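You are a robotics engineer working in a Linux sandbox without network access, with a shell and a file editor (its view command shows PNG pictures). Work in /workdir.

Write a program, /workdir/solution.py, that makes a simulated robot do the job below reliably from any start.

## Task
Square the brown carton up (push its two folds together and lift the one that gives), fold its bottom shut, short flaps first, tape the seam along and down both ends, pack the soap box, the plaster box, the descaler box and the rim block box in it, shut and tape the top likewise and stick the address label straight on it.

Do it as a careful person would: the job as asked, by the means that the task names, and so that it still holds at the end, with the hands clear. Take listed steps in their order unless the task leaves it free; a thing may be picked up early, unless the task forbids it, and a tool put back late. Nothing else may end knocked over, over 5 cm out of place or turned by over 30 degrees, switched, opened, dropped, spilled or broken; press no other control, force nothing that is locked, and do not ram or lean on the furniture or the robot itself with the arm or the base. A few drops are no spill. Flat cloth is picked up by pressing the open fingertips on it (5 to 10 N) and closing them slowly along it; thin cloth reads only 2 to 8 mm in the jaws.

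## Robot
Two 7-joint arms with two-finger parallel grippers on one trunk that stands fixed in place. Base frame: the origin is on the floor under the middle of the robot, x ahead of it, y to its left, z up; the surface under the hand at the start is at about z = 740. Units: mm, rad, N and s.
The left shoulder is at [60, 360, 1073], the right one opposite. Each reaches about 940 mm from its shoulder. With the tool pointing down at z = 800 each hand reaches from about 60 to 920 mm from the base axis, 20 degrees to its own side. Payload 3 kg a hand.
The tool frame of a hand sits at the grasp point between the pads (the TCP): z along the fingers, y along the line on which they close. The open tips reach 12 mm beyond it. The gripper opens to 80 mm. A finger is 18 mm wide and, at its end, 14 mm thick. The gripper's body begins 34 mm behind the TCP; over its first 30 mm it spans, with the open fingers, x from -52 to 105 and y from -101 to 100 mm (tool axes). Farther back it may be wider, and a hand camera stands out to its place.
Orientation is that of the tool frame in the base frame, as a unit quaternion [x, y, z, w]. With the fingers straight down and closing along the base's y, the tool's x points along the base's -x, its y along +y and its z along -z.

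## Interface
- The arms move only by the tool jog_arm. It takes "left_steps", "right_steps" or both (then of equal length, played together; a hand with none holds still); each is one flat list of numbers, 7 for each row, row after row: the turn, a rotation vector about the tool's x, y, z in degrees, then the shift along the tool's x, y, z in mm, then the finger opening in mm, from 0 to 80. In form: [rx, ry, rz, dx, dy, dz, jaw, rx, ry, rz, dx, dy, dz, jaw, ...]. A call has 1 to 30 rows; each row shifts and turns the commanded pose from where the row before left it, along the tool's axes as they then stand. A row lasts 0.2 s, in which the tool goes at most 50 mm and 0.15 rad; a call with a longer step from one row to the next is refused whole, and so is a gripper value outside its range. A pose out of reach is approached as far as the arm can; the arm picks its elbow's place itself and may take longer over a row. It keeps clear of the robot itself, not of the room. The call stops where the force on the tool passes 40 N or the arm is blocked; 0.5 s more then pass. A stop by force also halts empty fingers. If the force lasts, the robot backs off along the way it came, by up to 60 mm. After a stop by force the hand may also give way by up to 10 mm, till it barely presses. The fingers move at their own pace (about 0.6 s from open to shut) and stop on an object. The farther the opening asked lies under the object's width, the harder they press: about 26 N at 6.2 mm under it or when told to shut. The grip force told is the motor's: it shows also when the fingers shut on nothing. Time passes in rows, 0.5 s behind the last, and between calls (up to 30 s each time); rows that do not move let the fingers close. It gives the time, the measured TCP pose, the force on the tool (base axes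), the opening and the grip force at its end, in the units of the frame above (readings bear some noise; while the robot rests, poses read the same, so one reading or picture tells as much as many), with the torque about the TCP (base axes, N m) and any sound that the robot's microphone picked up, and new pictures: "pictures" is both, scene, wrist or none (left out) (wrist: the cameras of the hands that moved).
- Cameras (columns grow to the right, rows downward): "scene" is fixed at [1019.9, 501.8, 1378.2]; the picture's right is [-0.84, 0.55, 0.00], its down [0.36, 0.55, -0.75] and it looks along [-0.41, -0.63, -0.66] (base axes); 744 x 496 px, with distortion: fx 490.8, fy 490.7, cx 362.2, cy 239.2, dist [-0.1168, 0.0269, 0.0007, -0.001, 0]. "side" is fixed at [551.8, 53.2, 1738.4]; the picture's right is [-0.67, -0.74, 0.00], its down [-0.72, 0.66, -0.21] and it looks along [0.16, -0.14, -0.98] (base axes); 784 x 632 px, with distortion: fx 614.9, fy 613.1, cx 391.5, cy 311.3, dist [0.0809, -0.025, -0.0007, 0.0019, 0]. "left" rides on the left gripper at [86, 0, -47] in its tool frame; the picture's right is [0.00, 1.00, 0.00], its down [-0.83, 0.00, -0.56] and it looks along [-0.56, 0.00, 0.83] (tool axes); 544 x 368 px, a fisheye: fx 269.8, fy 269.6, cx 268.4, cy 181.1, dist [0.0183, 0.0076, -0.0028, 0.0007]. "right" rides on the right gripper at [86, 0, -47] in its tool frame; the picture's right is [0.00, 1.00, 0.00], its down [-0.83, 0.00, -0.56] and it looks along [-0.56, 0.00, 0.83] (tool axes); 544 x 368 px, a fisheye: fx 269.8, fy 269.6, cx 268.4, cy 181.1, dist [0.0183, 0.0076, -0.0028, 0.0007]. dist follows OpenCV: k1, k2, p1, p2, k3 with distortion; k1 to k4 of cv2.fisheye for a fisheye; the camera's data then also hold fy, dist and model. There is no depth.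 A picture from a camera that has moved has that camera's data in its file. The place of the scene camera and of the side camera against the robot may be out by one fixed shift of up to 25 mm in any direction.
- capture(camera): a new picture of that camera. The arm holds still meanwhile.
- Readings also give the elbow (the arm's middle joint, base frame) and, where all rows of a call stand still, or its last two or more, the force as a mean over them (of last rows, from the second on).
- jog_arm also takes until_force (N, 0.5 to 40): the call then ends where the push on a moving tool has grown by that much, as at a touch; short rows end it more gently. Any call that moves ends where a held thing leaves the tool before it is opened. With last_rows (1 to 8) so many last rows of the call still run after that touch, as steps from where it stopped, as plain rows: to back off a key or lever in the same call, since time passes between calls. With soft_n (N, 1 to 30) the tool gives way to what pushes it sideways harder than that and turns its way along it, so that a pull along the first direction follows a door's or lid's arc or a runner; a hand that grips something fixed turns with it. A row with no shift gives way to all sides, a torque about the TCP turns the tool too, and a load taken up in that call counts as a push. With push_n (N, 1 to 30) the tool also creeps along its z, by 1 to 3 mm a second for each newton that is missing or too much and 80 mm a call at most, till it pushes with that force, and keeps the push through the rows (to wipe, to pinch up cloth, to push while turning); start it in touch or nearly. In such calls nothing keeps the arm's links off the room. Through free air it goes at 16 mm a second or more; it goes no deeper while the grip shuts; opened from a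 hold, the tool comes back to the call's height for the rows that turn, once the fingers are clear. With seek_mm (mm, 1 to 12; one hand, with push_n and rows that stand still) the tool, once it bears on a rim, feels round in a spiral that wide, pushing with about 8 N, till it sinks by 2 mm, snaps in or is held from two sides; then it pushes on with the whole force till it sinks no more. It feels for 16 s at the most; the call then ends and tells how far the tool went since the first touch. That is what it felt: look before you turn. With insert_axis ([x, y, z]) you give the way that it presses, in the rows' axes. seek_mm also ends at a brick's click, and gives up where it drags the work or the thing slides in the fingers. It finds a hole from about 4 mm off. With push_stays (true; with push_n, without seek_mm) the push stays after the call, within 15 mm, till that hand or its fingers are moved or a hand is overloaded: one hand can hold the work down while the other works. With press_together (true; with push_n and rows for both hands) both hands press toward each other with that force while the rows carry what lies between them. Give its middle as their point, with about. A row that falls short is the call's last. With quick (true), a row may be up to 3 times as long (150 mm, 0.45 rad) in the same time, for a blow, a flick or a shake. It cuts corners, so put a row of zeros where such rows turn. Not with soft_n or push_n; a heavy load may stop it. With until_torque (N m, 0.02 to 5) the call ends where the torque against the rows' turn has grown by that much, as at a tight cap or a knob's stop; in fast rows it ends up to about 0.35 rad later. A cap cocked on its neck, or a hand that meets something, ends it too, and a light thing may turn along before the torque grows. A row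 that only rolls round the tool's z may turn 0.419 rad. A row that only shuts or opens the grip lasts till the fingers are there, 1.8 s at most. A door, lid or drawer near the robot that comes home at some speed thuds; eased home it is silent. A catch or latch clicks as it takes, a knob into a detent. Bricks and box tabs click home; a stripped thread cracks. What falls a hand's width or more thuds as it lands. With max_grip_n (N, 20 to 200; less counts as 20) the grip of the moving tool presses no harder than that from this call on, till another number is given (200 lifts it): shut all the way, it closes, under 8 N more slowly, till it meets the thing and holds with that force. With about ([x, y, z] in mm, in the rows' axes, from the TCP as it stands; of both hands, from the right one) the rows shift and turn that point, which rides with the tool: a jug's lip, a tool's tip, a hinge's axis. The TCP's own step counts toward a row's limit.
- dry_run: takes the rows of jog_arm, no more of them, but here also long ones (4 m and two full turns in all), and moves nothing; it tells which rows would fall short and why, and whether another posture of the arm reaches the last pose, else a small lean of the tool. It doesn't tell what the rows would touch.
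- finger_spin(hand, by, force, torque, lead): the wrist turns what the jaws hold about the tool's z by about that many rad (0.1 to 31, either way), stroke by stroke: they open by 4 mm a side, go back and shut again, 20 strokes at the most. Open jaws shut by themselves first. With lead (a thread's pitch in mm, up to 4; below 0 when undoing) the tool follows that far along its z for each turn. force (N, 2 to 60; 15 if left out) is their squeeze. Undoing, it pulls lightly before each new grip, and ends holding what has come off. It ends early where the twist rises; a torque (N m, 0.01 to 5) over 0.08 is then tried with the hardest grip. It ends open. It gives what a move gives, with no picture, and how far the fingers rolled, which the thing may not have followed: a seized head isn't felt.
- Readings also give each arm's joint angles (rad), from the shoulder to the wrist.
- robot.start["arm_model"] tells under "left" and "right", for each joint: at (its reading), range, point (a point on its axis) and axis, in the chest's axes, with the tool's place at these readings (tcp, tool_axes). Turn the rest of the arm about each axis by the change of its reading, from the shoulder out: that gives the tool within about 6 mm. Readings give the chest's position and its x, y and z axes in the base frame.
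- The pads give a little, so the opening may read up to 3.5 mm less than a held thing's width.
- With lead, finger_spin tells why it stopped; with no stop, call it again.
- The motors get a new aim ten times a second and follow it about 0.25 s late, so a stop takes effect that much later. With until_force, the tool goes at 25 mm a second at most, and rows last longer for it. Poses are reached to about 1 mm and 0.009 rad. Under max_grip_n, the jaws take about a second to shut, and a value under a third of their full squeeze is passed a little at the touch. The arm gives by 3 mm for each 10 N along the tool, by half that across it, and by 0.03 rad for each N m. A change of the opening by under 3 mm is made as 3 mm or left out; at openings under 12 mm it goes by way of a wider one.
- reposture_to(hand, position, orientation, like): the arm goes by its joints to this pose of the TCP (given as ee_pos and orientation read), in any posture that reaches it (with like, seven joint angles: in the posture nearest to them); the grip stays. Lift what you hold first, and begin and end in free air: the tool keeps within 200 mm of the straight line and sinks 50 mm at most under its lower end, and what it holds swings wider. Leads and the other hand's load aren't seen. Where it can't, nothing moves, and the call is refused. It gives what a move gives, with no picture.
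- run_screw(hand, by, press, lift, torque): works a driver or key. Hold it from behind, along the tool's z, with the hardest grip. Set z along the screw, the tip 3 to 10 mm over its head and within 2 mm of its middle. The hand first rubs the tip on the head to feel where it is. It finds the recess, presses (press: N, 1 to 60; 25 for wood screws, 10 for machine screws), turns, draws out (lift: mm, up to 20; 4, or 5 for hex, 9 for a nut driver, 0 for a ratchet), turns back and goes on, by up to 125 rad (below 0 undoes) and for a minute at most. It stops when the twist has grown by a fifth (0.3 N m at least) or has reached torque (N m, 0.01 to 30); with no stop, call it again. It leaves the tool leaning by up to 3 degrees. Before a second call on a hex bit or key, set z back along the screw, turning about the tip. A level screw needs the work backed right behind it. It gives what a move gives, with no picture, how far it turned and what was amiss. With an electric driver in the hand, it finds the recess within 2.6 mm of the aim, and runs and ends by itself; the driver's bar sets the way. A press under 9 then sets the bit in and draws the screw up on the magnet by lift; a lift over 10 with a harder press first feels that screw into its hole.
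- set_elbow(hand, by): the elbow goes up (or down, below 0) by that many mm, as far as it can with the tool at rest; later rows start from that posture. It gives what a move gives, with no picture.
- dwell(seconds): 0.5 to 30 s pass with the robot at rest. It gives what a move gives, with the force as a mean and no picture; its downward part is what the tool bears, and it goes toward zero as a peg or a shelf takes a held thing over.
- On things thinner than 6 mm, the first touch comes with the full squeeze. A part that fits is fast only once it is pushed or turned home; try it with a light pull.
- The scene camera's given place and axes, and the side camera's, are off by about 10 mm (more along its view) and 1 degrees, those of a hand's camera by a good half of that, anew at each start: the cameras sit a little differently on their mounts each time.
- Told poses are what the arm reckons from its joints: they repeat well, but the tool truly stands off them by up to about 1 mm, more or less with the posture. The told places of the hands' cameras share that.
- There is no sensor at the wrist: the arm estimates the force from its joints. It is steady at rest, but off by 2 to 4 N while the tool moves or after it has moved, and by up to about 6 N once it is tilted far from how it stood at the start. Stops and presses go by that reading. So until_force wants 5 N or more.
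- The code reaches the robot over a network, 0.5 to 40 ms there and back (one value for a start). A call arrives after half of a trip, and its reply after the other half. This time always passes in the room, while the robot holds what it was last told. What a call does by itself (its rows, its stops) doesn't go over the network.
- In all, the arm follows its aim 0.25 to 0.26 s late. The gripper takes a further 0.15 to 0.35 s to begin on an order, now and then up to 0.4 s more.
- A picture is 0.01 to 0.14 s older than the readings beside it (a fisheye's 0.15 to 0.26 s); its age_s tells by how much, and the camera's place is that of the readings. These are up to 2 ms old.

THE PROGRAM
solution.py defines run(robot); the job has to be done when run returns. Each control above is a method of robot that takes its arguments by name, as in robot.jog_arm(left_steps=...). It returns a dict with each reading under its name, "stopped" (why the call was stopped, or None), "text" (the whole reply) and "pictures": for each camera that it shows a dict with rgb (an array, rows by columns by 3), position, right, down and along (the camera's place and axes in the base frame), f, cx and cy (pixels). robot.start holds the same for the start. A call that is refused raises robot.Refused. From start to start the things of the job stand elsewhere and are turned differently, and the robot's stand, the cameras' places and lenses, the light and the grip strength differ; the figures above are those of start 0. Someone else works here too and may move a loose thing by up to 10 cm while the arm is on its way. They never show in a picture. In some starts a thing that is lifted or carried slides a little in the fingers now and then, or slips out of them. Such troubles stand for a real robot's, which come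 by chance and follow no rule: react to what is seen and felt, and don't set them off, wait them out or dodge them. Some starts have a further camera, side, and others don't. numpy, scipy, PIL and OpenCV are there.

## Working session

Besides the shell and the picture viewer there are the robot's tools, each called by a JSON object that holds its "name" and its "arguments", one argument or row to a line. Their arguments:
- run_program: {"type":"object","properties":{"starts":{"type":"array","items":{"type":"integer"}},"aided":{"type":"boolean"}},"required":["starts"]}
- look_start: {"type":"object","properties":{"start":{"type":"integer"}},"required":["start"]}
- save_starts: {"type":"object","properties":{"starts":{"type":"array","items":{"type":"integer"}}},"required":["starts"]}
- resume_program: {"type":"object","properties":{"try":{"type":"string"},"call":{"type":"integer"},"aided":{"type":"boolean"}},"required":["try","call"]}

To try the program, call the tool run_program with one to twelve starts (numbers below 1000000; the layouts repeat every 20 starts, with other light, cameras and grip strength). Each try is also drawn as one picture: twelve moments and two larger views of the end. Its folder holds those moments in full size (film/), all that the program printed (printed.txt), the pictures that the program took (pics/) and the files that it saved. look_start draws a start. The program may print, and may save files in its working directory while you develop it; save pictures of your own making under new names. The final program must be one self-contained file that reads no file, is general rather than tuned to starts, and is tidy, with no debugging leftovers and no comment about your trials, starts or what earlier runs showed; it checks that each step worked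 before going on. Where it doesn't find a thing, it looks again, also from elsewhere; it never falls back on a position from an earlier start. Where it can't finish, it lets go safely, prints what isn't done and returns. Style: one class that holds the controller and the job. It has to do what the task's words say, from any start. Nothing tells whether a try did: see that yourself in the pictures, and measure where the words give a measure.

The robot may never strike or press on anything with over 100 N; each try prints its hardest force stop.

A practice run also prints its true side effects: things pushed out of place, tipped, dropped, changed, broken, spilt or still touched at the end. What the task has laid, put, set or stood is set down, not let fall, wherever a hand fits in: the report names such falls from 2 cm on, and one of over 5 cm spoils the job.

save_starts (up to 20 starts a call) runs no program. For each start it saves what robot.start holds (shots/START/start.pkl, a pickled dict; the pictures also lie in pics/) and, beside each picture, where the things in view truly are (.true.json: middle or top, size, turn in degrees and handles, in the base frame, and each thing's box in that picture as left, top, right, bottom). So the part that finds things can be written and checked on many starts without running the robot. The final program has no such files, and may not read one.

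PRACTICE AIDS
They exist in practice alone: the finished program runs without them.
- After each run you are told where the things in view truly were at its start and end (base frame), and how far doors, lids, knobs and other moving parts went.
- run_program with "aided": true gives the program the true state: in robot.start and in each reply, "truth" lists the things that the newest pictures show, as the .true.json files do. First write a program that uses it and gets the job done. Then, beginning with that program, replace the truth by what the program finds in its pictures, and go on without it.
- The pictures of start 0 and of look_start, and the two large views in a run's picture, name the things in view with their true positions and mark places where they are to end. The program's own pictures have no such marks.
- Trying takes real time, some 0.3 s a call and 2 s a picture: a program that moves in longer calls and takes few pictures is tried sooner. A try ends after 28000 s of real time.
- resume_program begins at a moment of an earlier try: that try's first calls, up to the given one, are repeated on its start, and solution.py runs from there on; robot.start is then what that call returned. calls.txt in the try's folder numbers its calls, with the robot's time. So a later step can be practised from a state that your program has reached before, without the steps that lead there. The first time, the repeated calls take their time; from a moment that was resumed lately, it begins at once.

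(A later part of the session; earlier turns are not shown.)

View /workdir/runs/129_start443/film.png

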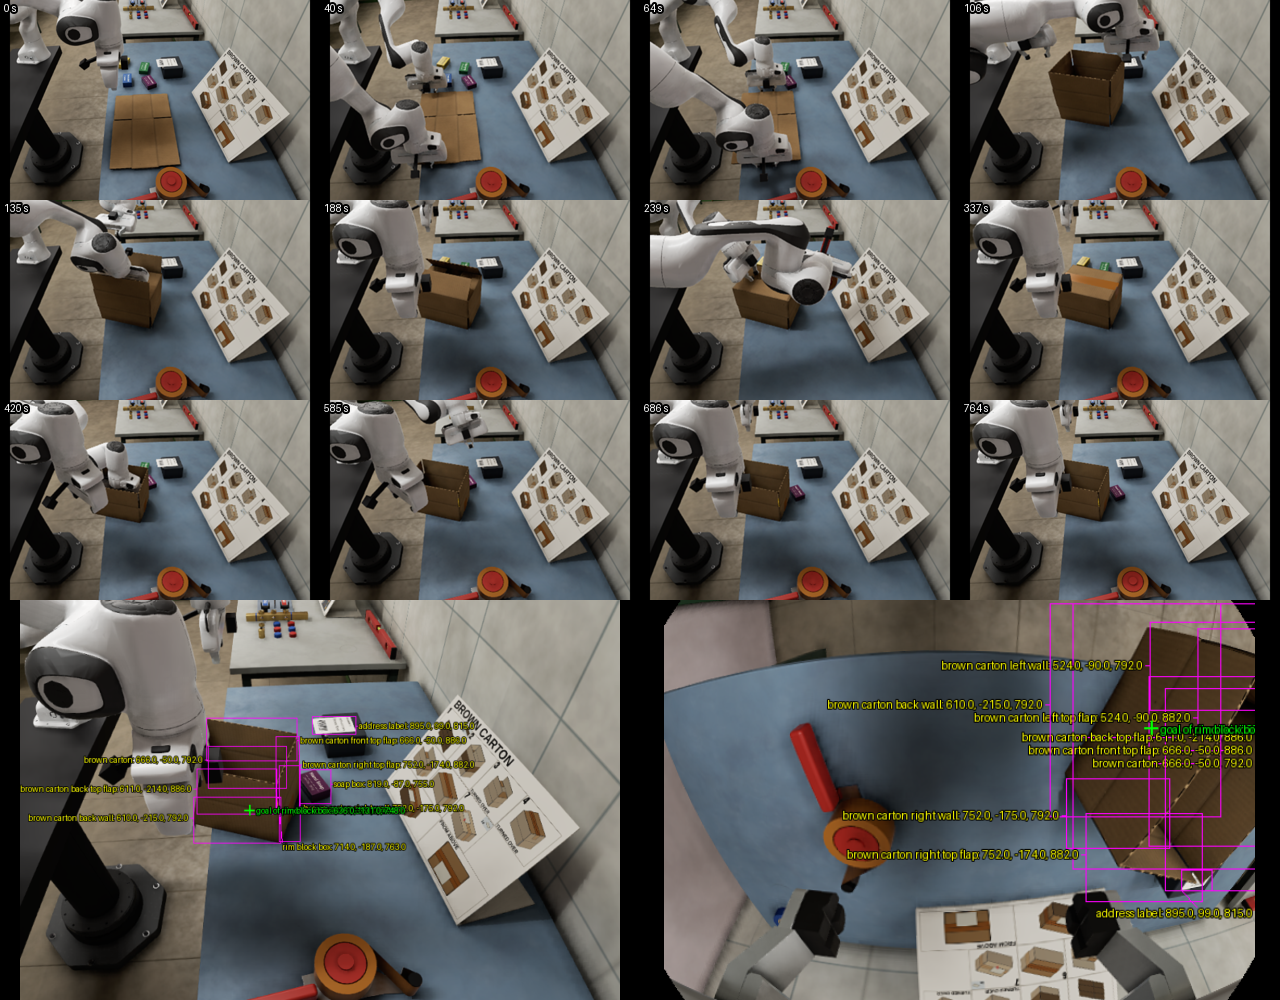

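```bash
cd /workdir; cmp solution.py final_129.py && echo same; ls -la /tmp/a.png /tmp/b.png; wc -l src/*.py
```

```text
same
-rw-r--r-- 1 agent agent 3220032 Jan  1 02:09 /tmp/a.png
-rw-r--r-- 1 agent agent 2708127 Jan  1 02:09 /tmp/b.png
  133 src/a_geom.py
  339 src/b_vision.py
  235 src/c_motion.py
  152 src/d_square.py
  148 src/e_flaps.py
  370 src/f_tape.py
  195 src/g_pack.py
   57 src/h_label.py
   66 src/z_run.py
 1695 total
```

View /tmp/a.png

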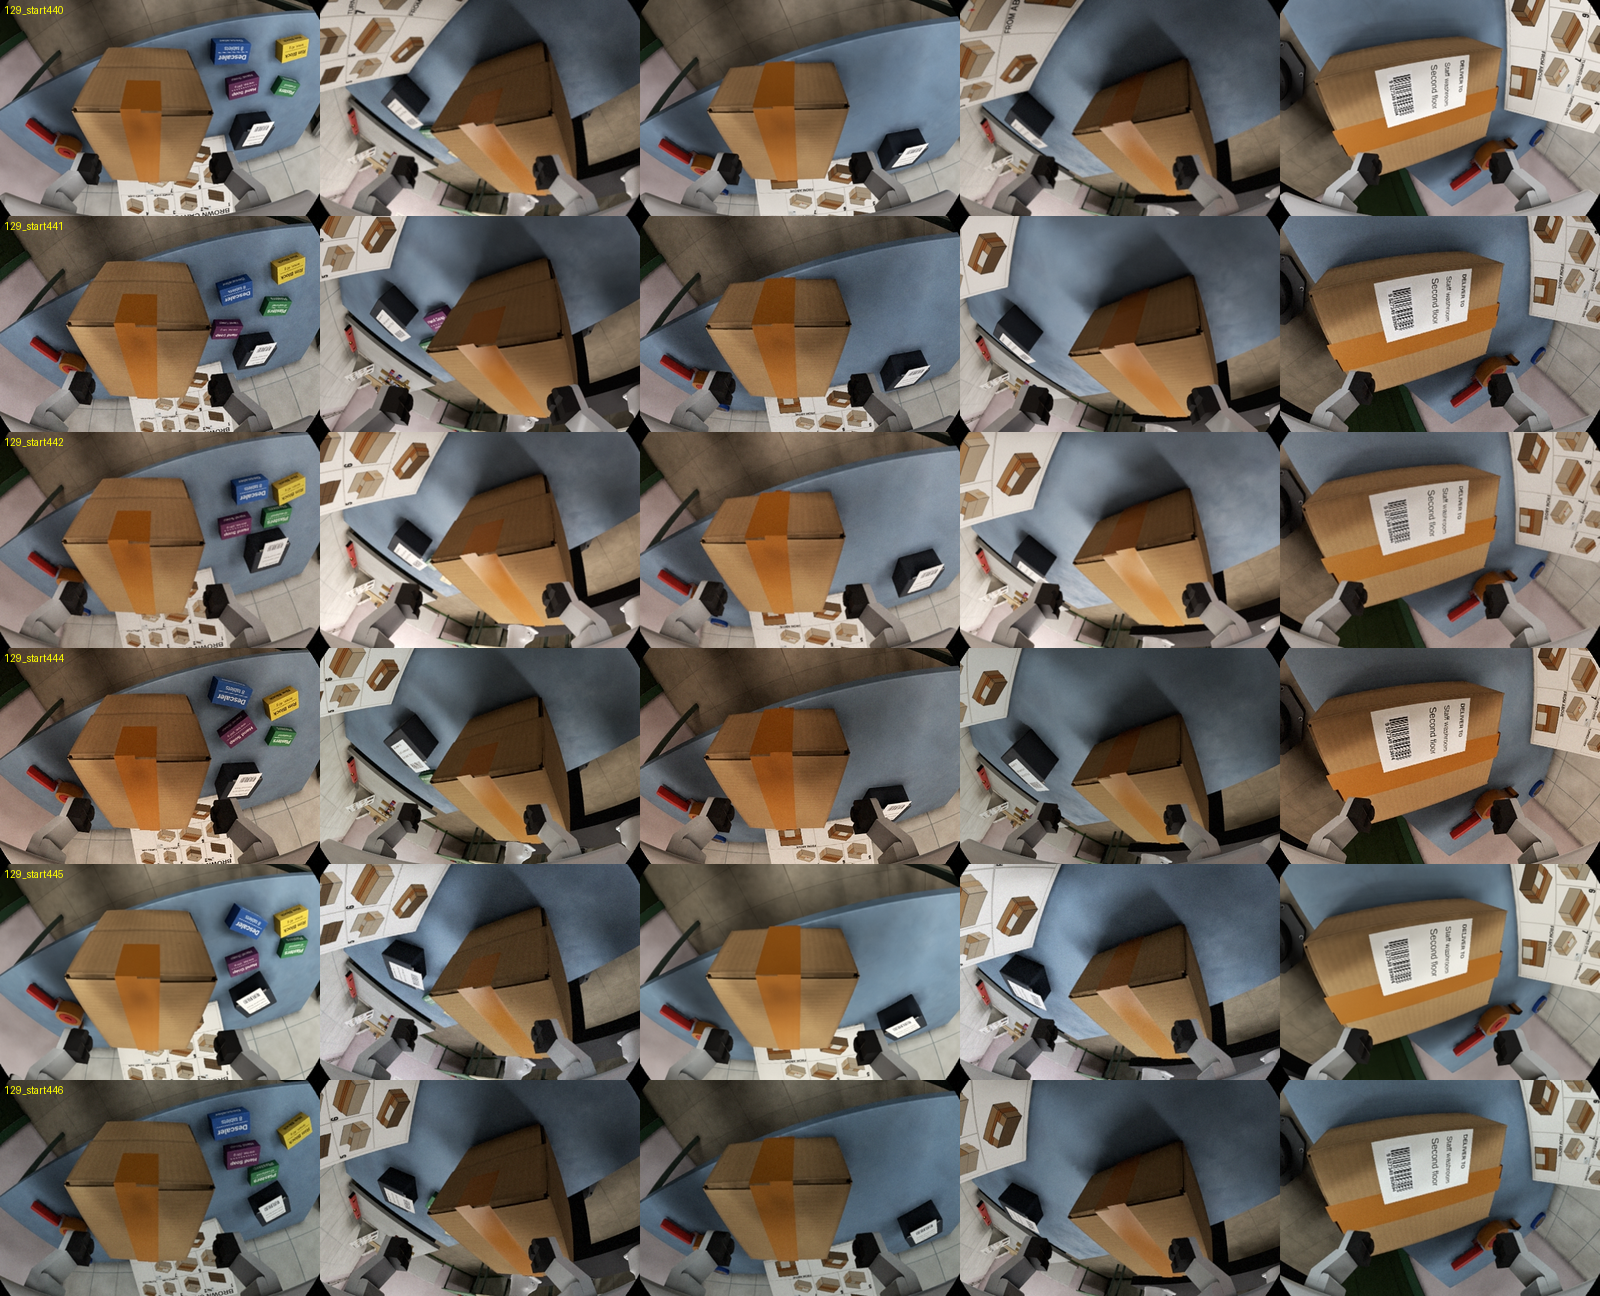

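View /tmp/b.png

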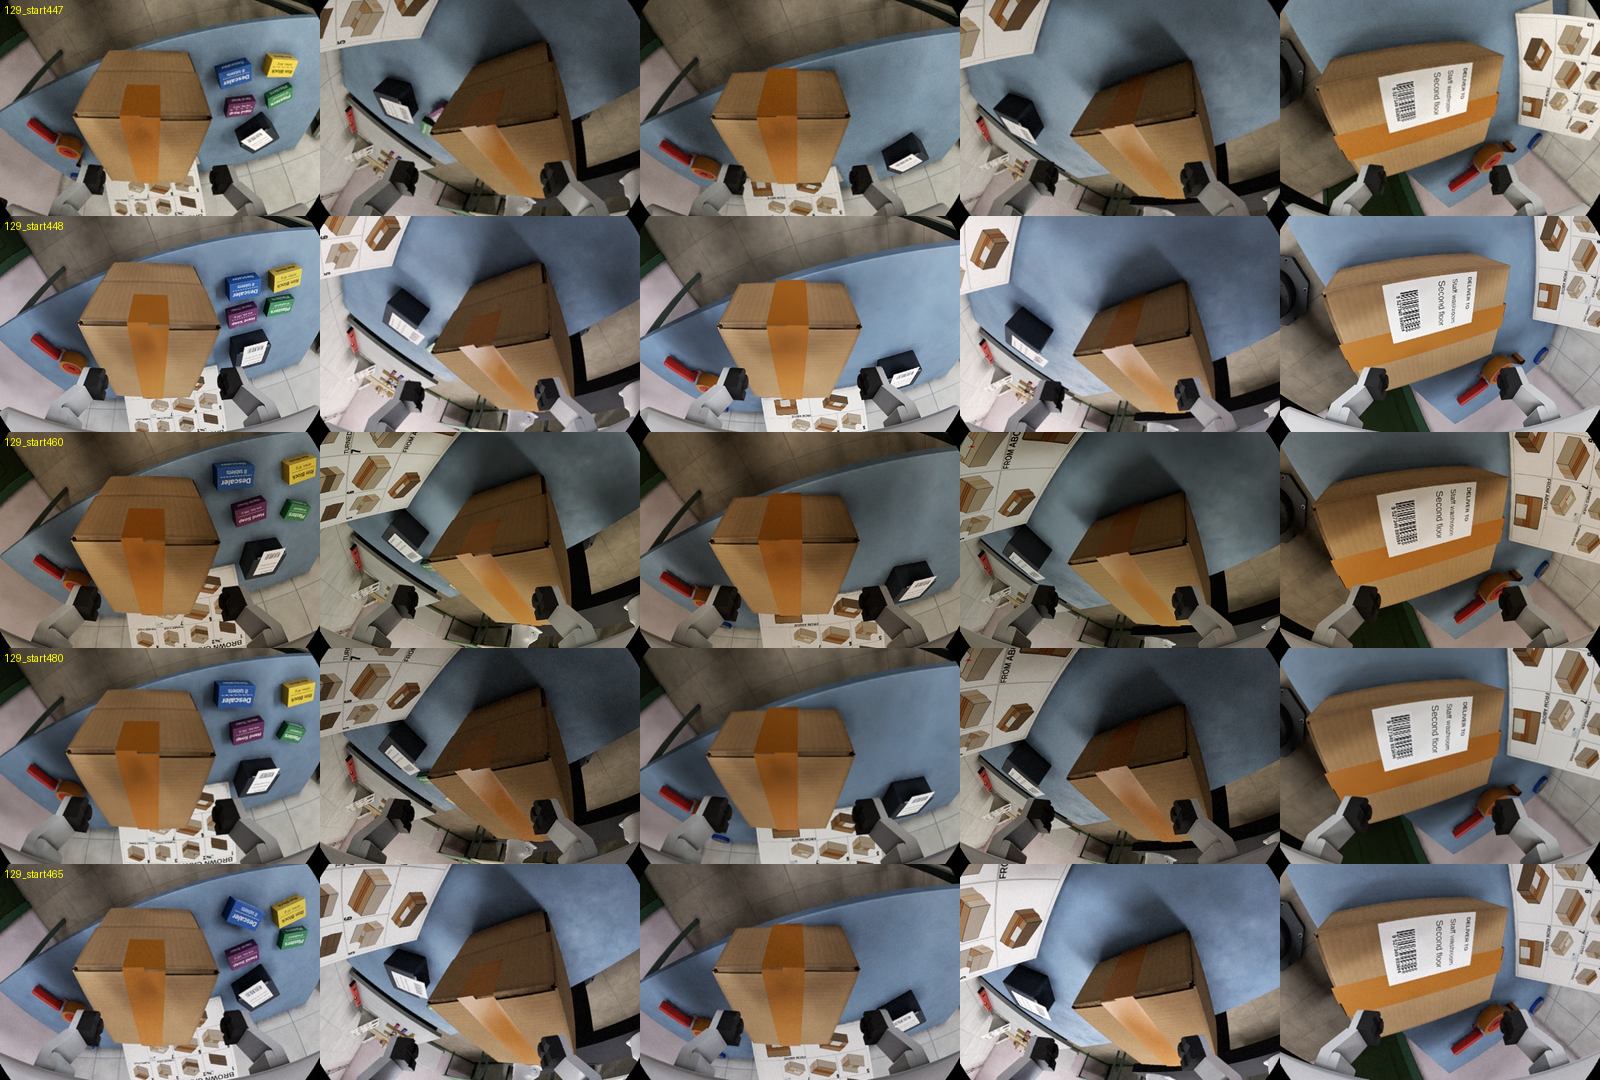

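```bash
cd /workdir; cat src/g_pack.py
```

```text
    # ------------------------------------------------------------ packing

    def find_level(self, views, colour, stances):
        """A thing that lies level in one of these ways (size, top): its x, y, heading and size, or None."""
        best, least = None, 0.45
        for size, top in stances:
            guess = spot(views, colour, size[:2], top, (520, 1030, -160, 460)) if least < 0.75 else None
            if guess is not None:
                found, share = fit(level_model(size, top - size[2] / 2), guess, (14, 14, 10), views, colour)
                if share > least:
                    best, least = np.r_[found, size], share + 0.05
        return best

    def look_round(self, name):
        """Find the label and the boxes that are not packed, looking further while the one named is missing."""
        things = {key: (colour, [(size, self.table + size[2]) for size in ((a, b, c), (a, c, b), (b, c, a))])
                  for key, (colour, (a, b, c)) in BOXES.items() if key not in self.packed}
        things['label'] = 'white', [(LABEL, self.table + FEEDER_HEIGHT)]
        for places in (((700, 110, 0, -6), (690, 210, -35, -6)), ((600, 100, 0, -25), (740, 20, 30, -10)),
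                       ((620, 300, 0, -20), (760, 240, -20, 0))):
            views = []
            for x, y, yaw, pitch in places:
                self.move(looking(x, y, self.table + 260, yaw, pitch))
                views += self.look('left')
            found = {key: self.find_level(views, *thing) for key, thing in things.items()}
            if found['label'] is not None and abs(wrap(found['label'][2], 180)) < 60:
                self.label = np.r_[found['label'][:2], wrap(found['label'][2], 180)]
            if found[name] is not None and self.label is not None:
                return {key: box for key, box in found.items() if key in BOXES and box is not None}
        raise RuntimeError('the %s is not to be seen' % name)

    def box_parts(self, box):
        return level_model(box[3:], self.table + box[5] / 2)(box)

    def obstacles(self, boxes):
        axes = rot(Z, self.label[2])
        parts = [(FEEDER, vec(*self.label[:2], self.table + FEEDER_HEIGHT / 2) + 14 * axes[:, 0], axes)]
        parts += standing_model(self.rim, self.lower_flaps)(self.carton)
        return parts + [part for box in boxes for part in self.box_parts(box)]

    def over_box(self, box, up, jaw=None):
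        """The left hand's pose for taking a box by its long sides, the camera to the left."""
        left = rot(Z, 90 + wrap(box[2] - 90, 180)) @ X
        axes = rot(np.cross(left, Z), -4) @ frame(-Z, left)
        return vec(*box[:2], self.table + box[5] - 5 + up), axes, box[4] + 20 if jaw is None else jaw

    def drag_box(self, box, others):
        """Press the shut fingers on a box and slide it to the nearest spot where it can be taken."""
        def free(shift, spare):
            places = [box + part * np.r_[shift, 0, 0, 0] for part in np.linspace(0, 1, 6)]
            if places[-1][0] < 630 or arm_room('left', self.over_box(places[-1], 0), others) < spare:
                return False
            gaps = [gap(self.box_parts(place), others) for place in places]
            return min(gaps) >= min(8, gaps[0])

        shifts = [reach * rot(Z, turn) @ X for reach in range(20, 200, 15) for turn in range(0, 360, 20)]
        shift = next((shift for spare in (14, 5) for shift in shifts if free(shift, spare)), None)
        if shift is None:
            raise RuntimeError('there is no room to take a box')
        self.stroke('left', vec(*box[:2], self.table + box[5]), [shift], others)

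    def topple_box(self, box, others):
        """Tip a box that has fallen on a side or an end flat again, to where it has more room."""
        def room(way):
            fallen = np.r_[box[:2] + way[:2] * (box[4] + box[5] + 20) / 2, box[2:4], box[5] + 20, box[4]]
            return min(15, fallen[0] - 600, gap(self.box_parts(fallen), others))

        way = max((rot(Z, 180 + wrap(box[2] + 90, 180) + turn) @ X for turn in (0, 180)), key=room)
        edge = vec(*box[:2], self.table + box[5]) + (box[4] / 2 - 7) * way
        self.stroke('left', edge, tipping(way, box[5]), others)

    def take_box(self, name):
        colour, size = BOXES[name]
        for _ in range(5):
            boxes = self.look_round(name)
            self.move((None, rot(Z, -45) @ DOWN))
            box = boxes.pop(name)
            others = self.obstacles(boxes.values())
            self.note('room', name, arm_room('left', self.over_box(box, 0), others))
            if box[5] > size[2]:
                self.topple_box(box, others)
            elif arm_room('left', self.over_box(box, 0), others) < 2:
                self.drag_box(box, others)
            else:
                break
        else:
            raise RuntimeError('the %s does not come to lie clear' % name)
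        self.move(self.over_box(box, 220))
        self.let_down('left', self.over_box(box, 65))
        self.trim('left')
        close, share = fit(level_model(size, self.table + size[2] / 2), box[:3], (8, 8, 5), self.look('left'), colour)
        if share < 0.45 or norm(close - box[:3]) > 8:
            raise RuntimeError('the %s is no longer there' % name)
        box[:3] = close
        self.let_down('left', self.over_box(box, 0))
        self.taken_from = self.over_box(box, 0)
        if not self.shut('left', size[1], 20):
            raise RuntimeError('the %s is not between the fingers' % name)
        self.move([self.over_box(box, 20, 0), self.over_box(box, 215, 0)], step=25)

    def inside(self, x, z, jaw, tilt=0, lean=4):
        """The left hand's pose in the open carton, with its body and its camera clear of the walls."""
        centre, along, left = self.place()
        return (vec(*centre[:2], self.table + z) + x * along - 27 * left,
                rot(left, tilt) @ rot(along, -lean) @ frame(-Z, left), jaw)

    def see_inside(self, name, floor, xs):
        """How far along the carton a box lies on a floor of this height, near one of these places; else None."""
        colour, size = BOXES[name]
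        self.move(self.inside(0, 235, 80), self.watching(), step=30)
        views = self.look(*HANDS)
        self.locate(views, 15)
        centre, along, left = self.place()
        model = level_model(size, self.table + floor + size[2] / 2)
        guesses = [(*(centre + x * along - 27 * left)[:2], self.carton[2] + 90) for x in xs]
        fits = [fit(model, guess, (12, 12, 10), views[:1], colour) for guess in guesses]
        found, share = max(fits, key=lambda entry: entry[1])
        self.note('packed', name, (vec(*found[:2], 0) - centre) @ np.column_stack([along, left]), share)
        return (vec(*found[:2], 0) - centre) @ along if share > 0.35 else None

    def watching(self):
        return looking(560, -400, self.table + 300, 45)

    def put_in(self, name, x, floor):
        """Set a box down in the carton, this far along it; one that has slipped in there is taken up again."""
        def lower(along, jaw):
            self.let_down('left', [self.inside(0, 150, jaw), self.inside(along, z + 22, jaw, tilt)])
            self.move(self.inside(along, z, jaw, tilt), step=3, until_force=10)
            if self.pose('left')[0][2] > self.table + z + 9:
                raise RuntimeError('the hand does not go down to the place of the %s' % name)

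        _, width, height = BOXES[name][1]
        tilt = 4 if x == 0 and floor + height < 47 else 0
        z = max(floor + height - 5, 42 - 130 * sin(tilt))
        fallen = self.see_inside(name, floor, (x - 20, x, x + 20)) if self.carried == name else None
        if fallen is None:
            self.move(right=self.watching())
            self.take_box(name)
            self.carried = name
        else:
            lower(np.clip(fallen, -18, 18), 76)
            if not self.shut('left', width, 20):
                raise RuntimeError('the %s is not between the fingers' % name)
            self.move([moved(self.aim['left'], 22 * Z), self.inside(0, 150, 0)], step=15)
        self.move(self.inside(0, 245, 0), step=25)
        self.locate(self.look('right'), 15)
        self.move(self.inside(0, 245, 0), step=15)
        lower(x, 0)
        self.wait('left', 4, width + 14)
        self.packed[name] = floor
        self.move([moved(self.aim['left'], 22 * Z), self.inside(0, 150, None), self.inside(0, 235, None)], step=20)

    def pack_at_end(self, name):
        """Put a box in, then reach down behind it and spread the fingers, which slides it to the far end."""
        if name not in self.packed:
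            self.put_in(name, 18, 2 * BOARD)
        for _ in range(3):
            x = self.see_inside(name, 2 * BOARD, (15, 40, 65, 90))
            if x is None:
                break
            if x > 72:
                return
            self.move([self.inside(0, 150, 0), self.inside(-23, 64, 0, 10, 6)], step=15, max_grip_n=200)
            if self.move(self.inside(-23, 43, 0, 10, 6), step=4, until_force=8):
                self.move([self.inside(-20, 43, 40, 10, 6), self.inside(-12, 45, 80, 5)]
                          + [self.inside(10, 45, 80)] * 2 + [self.inside(0, 50, 50)], step=4)
            self.move([self.inside(0, 150, None), self.inside(0, 235, None)], step=20)
        raise RuntimeError('the %s does not lie at the end of the carton' % name)

    def pack_on_pile(self, name):
        """Put a box on the pile in the middle, where the short flaps pass on both sides of it."""
        if name not in self.packed:
            self.put_in(name, 0, BOARD + sum(BOXES[below][1][2] for below in list(self.packed)[1:]))
        if self.see_inside(name, self.packed[name], (0,)) is None:
            raise RuntimeError('the %s does not lie on the pile' % name)

    def slide_out(self):
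        """Push the packed carton out by its near end, being too heavy to be slid that way by its sides."""
        def pushing(x, z):
            return touching(vec(*centre[:2], self.table + z) + (x - LENGTH / 2 - BOARD) * along - 10 * left,
                            frame(along - 0.6 * Z, -Z), 80, -9)

        centre, along, left = self.place()
        way = self.misplacement()[0]
        self.rest('right')
        if way > 8:
            self.move([self.inside(0, 270, 80), (vec(470, 60, self.table + 270), DOWN), pushing(-60, 200),
                       pushing(-25, 50)])
            self.move(pushing(way, 50), step=5)
            self.move([pushing(way - 30, 50), pushing(way - 70, 230)], step=20)
            self.carton[:2] += way * along[:2]
        self.rest('left')
        self.review()
        self.straighten()
```

```bash
cd /workdir; cat src/f_tape.py
```

```text
    # ------------------------------------------------------------ taping

    def find_gun(self):
        """The place and the parts of the tape gun, whichever way up it lies; if need be it is looked for further."""
        views = []
        for places in (((600, -480, 270, -20, -10), (660, -560, 250, 20, -10)),
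                       ((740, -440, 360, 15, 5), (720, -620, 300, -30, 15))):
            for x, y, height, yaw, pitch in places:
                self.move(right=looking(x, y, self.table + height, yaw, pitch))
                views += self.look('right')
            found = []
            for (height, turn), back in product(GUN_STANCES, (0, 180)):
                model = resting_gun(self.table, height, turn)
                guess = spot(views, 'red', (128, 24), self.table + height + 11, (520, 1080, -940, -140))
                if guess is not None:
                    place, _ = fit(model, guess - (0, 0, back), (12, 12, 8), views, GUN_COLOUR)
                    found.append((*judge(model, place, views, GUN_COLOUR), place, model(place)))
            _, share, place, parts = max(found, key=lambda entry: entry[0], default=(0, 0, None, None))
            self.note('gun', [100 * entry[1] for entry in found], *([place, parts[0][2][2]] if found else []))
            if share > 0.4:
                return place, parts
        raise RuntimeError('the tape gun is not to be seen')

    def relay_gun(self, pinch, facing):
        """Lift the gun by its butt until it hangs with its top facing this way, turn it and lay it down properly."""
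        def laying(angle):
            butt = nose + 297 * (cos(angle) * Z - sin(angle) * ahead) + GUN_HEIGHT * sin(angle) * Z
            return butt, rot(np.cross(ahead, Z), min(45, 0.7 * (90 - angle))) @ hands[-1]

        nose, ahead, (x, y, _) = vec(780, -480, self.table), rot(Z, 60) @ X, -pinch[1][:, 0]
        yaws = np.linspace(math.degrees(math.atan2(y, x)), 60 - 180 * (facing @ pinch[1][:, 0] > 0), 4)
        hands = [rot(Z, yaw) @ DOWN for yaw in yaws]
        self.move(right=moved(pinch, 200 * Z))
        self.let_down('right', moved(pinch, 45 * Z))
        self.trim('right')
        self.let_down('right', pinch)
        try:
            if not self.shut('right', 23, 200):
                raise RuntimeError('the butt of the tape gun is not between the fingers')
            self.move(right=[(pinch[0] + 60 * Z,), ((3 * pinch[0] + nose) / 4 + 210 * Z,)]
                      + [(nose + 330 * Z, axes) for axes in hands] + [moved(laying(0), 30 * Z)], step=15, turn=5)
            self.move(right=[laying(angle) for angle in range(10, 91, 10)], step=12)
        finally:
            self.wait('right', 3, 60)
        self.move(right=moved(self.aim['right'], 200 * Z))

    def ready_gun(self):
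        """The place of the tape gun; one that has fallen is first tipped flat, drawn nearer or turned as it needs."""
        around = standing_model(self.rim, self.lower_flaps)(self.carton) + [(TABLE, (self.table - 20) * Z, np.eye(3))]
        for _ in range(5):
            place, parts = self.find_gun()
            (_, handle, axes), (_, roll, _) = parts[:2]
            upright = axes[2, 2] > 0.5 and abs(wrap(place[2])) < 100
            if upright and arm_room('right', self.over_gun(place, 0), around) > 5:
                return place
            pinches = ((handle - 52 * axes[:, 0], rot(Z, yaw) @ rot(X, side) @ rot(Y, lean) @ DOWN, 60)
                       for side, lean in product((0, -15, 15), (0, -15, 15, -30, 30))
                       for yaw in sorted(wrap(place[2] + vec(0, 180)), key=abs) if -160 < yaw < 140)
            if abs(axes[2, 2]) < 0.5:
                way, top = -axes[:, 2], roll + 53.5 * Z
                self.stroke('right', top + 17 * way, tipping(way, top[2] - self.table), around, 9)
            elif pinch := next((pose for pose in pinches if arm_room('right', pose, around + parts) > 5), None):
                self.relay_gun(pinch, axes[2, 2] * axes[:, 0])
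            else:
                shifts = [vec(-20, min(-480 - roll[1], 0), 0), vec(720, -600, roll[2]) - roll]
                self.stroke('right', roll + vec(-15, 0, 24), shifts, around, 13)
            self.rest('right')
        raise RuntimeError('the tape gun does not come to lie ready')

    def holding_gun(self, position, axes, jaw=0):
        """The right hand's pose that has the tape gun here."""
        offset, turn = self.gun_hold
        return position - axes @ turn.T @ offset, axes @ turn.T, jaw

    def over_gun(self, place, up, jaw=0):
        return self.holding_gun(vec(*place[:2], self.table + GUN_HEIGHT + up), rot(Z, place[2]), jaw)

    def take_gun(self):
        """Take the tape gun by its handle, leaning so that its butt comes to rest under the camera."""
        self.gun_hold = GUN_HAND.T @ -GUN_GRASP, GUN_HAND.T
        place = self.ready_gun()
        self.move(right=self.over_gun(place, 75, 60))
        self.trim('right')
        close, share = fit(resting_gun(self.table, *GUN_STANCES[0]), place, (8, 8, 3), self.look('right'), GUN_COLOUR)
        if share < 0.5 or norm((close - place) * (0.5, 1, 1)) > 6:
            raise RuntimeError('the tape gun is no longer there')
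        self.move(right=[self.over_gun(place, 45, 44), self.over_gun(place, 0, 44)], step=15, max_grip_n=200)
        if self.gun_place is None:
            self.gun_place = place
        if not self.shut('right', 23, 200):
            raise RuntimeError('the tape gun is not between the fingers')
        self.move(right=self.over_gun(place, 50), step=15)
        gun_truth(self)

    def raising_gun(self):
        """Poses that turn the gun from lying flat to the way it works, low over the free end of the table."""
        _, along, left = self.place()
        flat, start = rot(Z, self.gun_place[2]), self.gun_place[:2]
        twist = to_rotvec(flat.T @ frame(-left, cos(55) * along - sin(55) * Z))
        poses = []
        for part in np.linspace(0, 1, 6):
            axes = flat @ from_rotvec(part * twist)
            height = self.table + 50 - edge_points(gun_parts(0 * Z, axes))[:, 2].min()
            poses.append(self.holding_gun(vec(*start + part * ((650, -570) - start), height), axes))
        return poses

    def rolling(self, x, z, tilt, side=0):
        """The right hand's pose that has the gun's roller here on the carton, its handle raised by tilt."""
        centre, along, left = self.place()
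        axes = frame(-left, cos(tilt) * along - sin(tilt) * Z)
        return self.holding_gun(centre + x * along + side * left + z * Z - axes @ ROLLER, axes)

    def roller(self):
        """Where the gun's roller is: along the carton, to its left and over its rim."""
        (position, axes, _), (offset, turn) = self.pose('right'), self.gun_hold
        return (position + axes @ (offset + turn @ ROLLER) - self.place()[0]) @ rot(Z, self.carton[2])

    def roll(self, *path, step=4):
        """Take the roller through these places, and tell what was heard meanwhile."""
        self.heard = []
        self.move(right=[self.rolling(*point) for point in path], step=step, turn=3 if step < 10 else 5)
        return ' '.join(self.heard)

    def measure_gun(self):
        """Hold the gun over the seam and see from the near end how it lies in the fingers."""
        def held(p):
            axes = tool_axes @ turn @ from_rotvec(np.radians(p[3:]))
            return position + axes @ (turn.T @ offset + p[:3]), axes

        centre, along, left = self.place()
        self.move(right=self.raising_gun(), step=25, turn=5)
        self.roll((110, 110, 55, -130), (140, 95, 80), step=35)
        self.move((centre - 110 * along + 190 * Z, rot(left, -50) @ frame(-Z, -along), 80))
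        views = self.look('left')
        (position, tool_axes, _), (offset, turn) = self.pose('right'), self.gun_hold
        found, share = fit(lambda p: gun_parts(*held(p)), np.zeros(6), (12, 1, 6, 1, 7, 2), views, GUN_COLOUR)
        if share < 0.5:
            raise RuntimeError('the tape gun is not in the hand as it should be')
        origin, axes = held(found)
        self.gun_hold = tool_axes.T @ (origin - position), tool_axes.T @ axes
        self.gun_width = self.pose('right')[2]
        gun_truth(self)
        return views

    def gape(self):
        """How far the left finger tips stand over where shut flaps would be."""
        position, axes, _ = self.pose('left')
        return (position + axes @ vec(9, 0, TIP))[2] - self.rim - 2.2

    def bear_down(self, idle):
        """Press the left fingers on the flaps until these are shut and the carton cannot slide."""
        for _ in range(3):
            force = self.force('left')[2] - idle
            deeper = max(1.3 * self.gape(), (22 - force) / 2)
            if deeper < 1 or force > 27:
                return
            self.move(moved(self.aim['left'], -min(deeper, 6) * Z), step=3)

    def hold_flaps(self, views):
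        """Press both long flaps shut with a left finger on each, and so drag the carton in reach of the gun."""
        def pose(shift, up, jaw, lean=15):
            centre, along, left = self.place()
            return touching(centre - 70 * along + shift * left + up * Z, rot(left, -lean) @ frame(-Z, -along), jaw, 9)

        self.move(pose(0, 130, 80))
        self.trim('left')
        self.locate(views + self.look('left'), 12, (12, 0, 12, 0))
        idle = self.force('left')[2]

        # The fingers go straight down as far as the lower flap, since one finger alone would shove the carton aside.
        self.move([pose(*point) for point in riding_flaps(WIDTH / 2, [self.carton[[4, 6]].max()] * 2, -3)], step=8)
        self.bear_down(idle)
        self.note('gape', self.gape())
        if self.gape() > 6:
            raise RuntimeError('the long flaps do not shut')
        self.carton[4:] = 90
        way = self.misplacement()[0]
        way = way * (abs(way) > 12) * self.place()[1]
        self.move(moved(self.aim['left'], way), step=3)
        self.carton[:2] += way[:2] / 2
        self.locate(self.look('left'), 8 + norm(way) / 2, (3, 0, 3, 0), 0.2)
        position, axes, jaw = self.aim['left']
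        tips, tilted = position + axes @ vec(9, 0, TIP), rot(axes[:, 1], -15) @ axes
        self.move(touching(tips, tilted, jaw, 9), turn=3)

    def sag(self):
        """How far the gun's nose has sunk and swung out with its handle held low, which levers the jaws apart."""
        return 9 * max(self.pose('right')[2] - self.gun_width, 0)

    def tap_wall(self, end, heights, tilt):
        """Tap the roller on an end wall at these heights, each time just deep enough to pull tape off the roll.

        Slow or deep pressing would only make the gun give way in the fingers, or slide the carton.
        Tells how deep the last tap went.
        """
        depth = 126
        for z in heights:
            for x in range(depth + 3, max(depth - 15, 104), -3):
                sag = self.sag() * (end < 0)
                out, on = ((end * reach + sag, z + sag, tilt) for reach in (156, x))
                self.roll(out, step=10)
                if 'rip' in self.roll(on, out, step=49):
                    depth = x
                    break
            self.note('tap', end * x, z, sag, self.pose('right')[2], *self.heard)
        return x

    def start_tape(self):
        self.roll((160, 60, 90), (160, -44, 100), step=25)
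        self.trim('right')
        self.tap_wall(1, (-44, -29, -10), 98)

    def end_tape(self):
        """Take the tape down the near wall, and tilt the blade into it."""
        self.roll((-135, 25, 40), (-156, 25, 34), step=10)
        depth = min(self.tap_wall(-1, (-8, -25, -40), 27), 122)
        x, z = self.sag() - vec(depth, 36)
        self.roll((x - 18, z, 27), (x, z, 27))
        for tilt in (35, 45, 55):
            if 'snap' in self.roll((x, z, tilt)):
                break
        self.roll((-160, -40, 50), (-190, -20, 55), step=8)

    def feel_top(self, x, tilt):
        """Let the roller down on the seam, and allow for how far the gun has crept out of the fingers."""
        self.roll((150, 45, 90), (x, 45, tilt), step=10)
        idle = self.force('right')[2]
        self.move(right=self.rolling(x, 0, tilt), step=2, until_force=8)
        self.wait('right', 2)
        pressing = self.force('right')[2] - idle
        creep = self.pose('right')[0][2] + pressing / 2.5 - self.rolling(x, BOARD + 12, tilt)[0][2]
        self.note('creep', creep, pressing)
        offset, turn = self.gun_hold
        self.gun_hold = offset + creep * turn[:, 0], turn

    def tape_seam(self):
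        """Lay tape up the far end, along the seam and down the near end, and cut it."""
        def holder(x, y, up):
            return touching(centre + x * along + y * left + up * Z, rot(along, -45) @ frame(-Z, left), 80, 9)

        self.hold_flaps(self.measure_gun())
        centre, along, left = self.place()
        self.start_tape()
        self.feel_top(107, 80)
        self.roll((107, 9, 80), (-5, 8, 80), step=6)

        # The flaps are held by tape now, so the left hand makes way and only keeps the carton still.
        self.move(moved(self.aim['left'], 25 * Z), step=5)
        self.move([moved(self.aim['left'], 35 * Z - 40 * along + 30 * left),
                   (centre - 120 * along + 170 * left + 90 * Z, rot(along, -30) @ frame(-Z, left - along), 80),
                   holder(-30, 80, 45), holder(-30, 48, 15)])
        self.trim('left')
        idle = self.force('left')[2]
        self.move(holder(-30, 48, -5), step=3)
        self.bear_down(idle)
        self.roll((-60, 4, 62), (-112, -2, 46), (-124, 0, 44), step=6)
        self.end_tape()
        self.taped = True
        self.move(moved(self.aim['left'], 80 * Z))
        gun_truth(self)

    def return_gun(self):
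        place, (x, side, _) = self.gun_place, self.roller()
        if side > -150:
            self.roll((1.05 * x, 95, 75, side - 30), (np.clip(x, -120, 100), 110, 80, -200), step=25)
        if self.aim['right'][1][2, 2] > -0.5:
            self.move(right=self.raising_gun()[::-1], step=25, turn=5)
        self.move(right=[self.over_gun(place, 50), self.over_gun(place, 25)], step=25, turn=5)
        self.move(right=self.over_gun(place, 0), step=4)
        self.wait('right', 3, 44)
        self.gun_place = None
        self.move(right=self.over_gun(place, 150, 44), step=25)
        self.rest(*HANDS)

    def bare_length(self, views):
        """How much of the tape's way, along the seam and down both ends, has the hue of the card beside it."""
        centre, along, left = self.place()
        ways = [(end * along, centre + end * (LENGTH / 2 + BOARD) * along - np.outer(range(12, 48, 2), Z))
                for end in (1, -1)] + [(Z, centre + BOARD * Z + np.outer(range(-108, 109, 2), along))]
        across = np.outer((-14, -10, -6, 6, 10, 14, -52, -46, -40, 40, 46, 52), left)
        bare = 0
        for normal, points in ways:
            contrast = np.zeros(len(points))
            for view in views:
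                pixels = project(view, points[:, None] + across)
                hues = lookup(view.colours, pixels)[..., :2]
                change = np.linalg.norm(np.median(hues[:, :6], axis=1) - np.median(hues[:, 6:], axis=1), axis=1)
                shown = lookup(view.free, pixels).all(axis=1) & ((view.origin - points) @ normal > 0)
                contrast = np.maximum(contrast, shown * change)
            self.note('contrast', 100 * contrast[::1 if len(points) < 30 else 8])
            bare += 2 * int((contrast < 0.07).sum())
        return bare

    def check_tape(self):
        centre, along, left = self.place()
        self.move((centre - 150 * along + 20 * left + 90 * Z, rot(left, -10) @ frame(-Z, -along), 80))
        views = self.look('left')
        self.rest('left')
        self.locate(views, 20, (0, 0, 0, 0), 0.2)
        centre, along, left = self.place()
        beside = centre + 60 * along - 200 * left + 150 * Z, frame(-Z, -left), 80
        beyond = centre + 150 * along - 50 * left + 80 * Z, rot(along, 20) @ frame(-Z, along - 0.6 * left), 80
        self.move(right=[beside, beyond])
        views += self.look('right')
        self.move(right=beside)
        self.rest('right')
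        self.locate(views, 15, (0, 0, 0, 0))
        self.taped = self.bare_length(views) <= 4
        if not self.taped:
            raise RuntimeError('the tape does not cover the seam and both ends')

    def tape(self):
        if not self.taped:
            self.straighten()
            self.take_gun()
            self.tape_seam()
            self.return_gun()
        self.check_tape()

    def tidy_gun(self):
        """Put the tape gun back in its place if it slipped from the fingers on its way there."""
        if self.gun_place is not None:
            self.take_gun()
            self.return_gun()

    # ------------------------------------------------------------ turning the carton over

    def quarter_turn(self, start, heading, end, last_heading, leans):
        """Take the carton between the hands at start, tip it away from the robot and set it down at end."""
        def clamp(point, axes, depth):
            along, left, _ = axes.T
            return [touching(point + side * (88.5 - depth) * left,
                             frame(sin(lean) * along - side * cos(lean) * left, -along), 50, 9 if lean else 0)
                    for side, lean in zip((1, -1), leans)]

        def carried(part):
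            point = start + part * (end - start)
            point[2] = self.table + 16 + (vec(start[2], end[2]) - self.table) @ (cos(90 * part), sin(90 * part))
            return clamp(point, rot(Z, heading + part * (last_heading - heading)) @ rot(Y, 90 * part), 5)

        first, last = rot(Z, heading), rot(Z, last_heading) @ rot(Y, 90)
        if self.aim['left'][1][2, 2] < -0.9:
            self.move_both([clamp(start + 120 * Z, first, -70), clamp(start + 20 * Z, first, -30)], step=25)
        self.move(*clamp(start, first, -12), step=25)
        self.trim(*HANDS)
        self.move(*clamp(start, first, 5), step=3)
        self.note('clamp', (self.force('left') - self.force('right')) @ first[:, 1])
        if (self.force('left') - self.force('right')) @ first[:, 1] < 8:
            raise RuntimeError('the carton is not between the hands')
        self.move_both([carried(part) for part in np.linspace(0, 1, 10)], step=20, turn=6)
        self.move(*clamp(end, last, 5), step=4)
        self.move(*clamp(end, last, -25), step=6)

    def turn_over(self):
        """Stand the carton on its taped bottom, by two quarter turns."""
        centre, along, _ = self.place()
        table = self.table
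        self.quarter_turn(vec(*centre[:2], table + 143) - 50 * along, self.carton[2], vec(645, -165, table + 173.5), 0,
                          (20, 0))
        goal, heading = vec(636, -146, table + 85), -19
        self.quarter_turn(vec(606.5, -165, table + 150), 0, goal + 26.5 * rot(Z, heading) @ X, heading, (20, 10))
        out = rot(Z, heading) @ Y
        self.move(moved(self.aim['left'], 35 * out + 180 * Z), moved(self.aim['right'], -35 * out + 180 * Z))
        self.rim, self.lower_flaps = table + HEIGHT + 1, 90
        self.carton = vec(*goal[:2], heading, 90, 0, 0, 0, 0)
        self.rest(*HANDS)
        self.review()
        if self.carton[4:].max() > 25:
            raise RuntimeError('the carton does not stand open')
```

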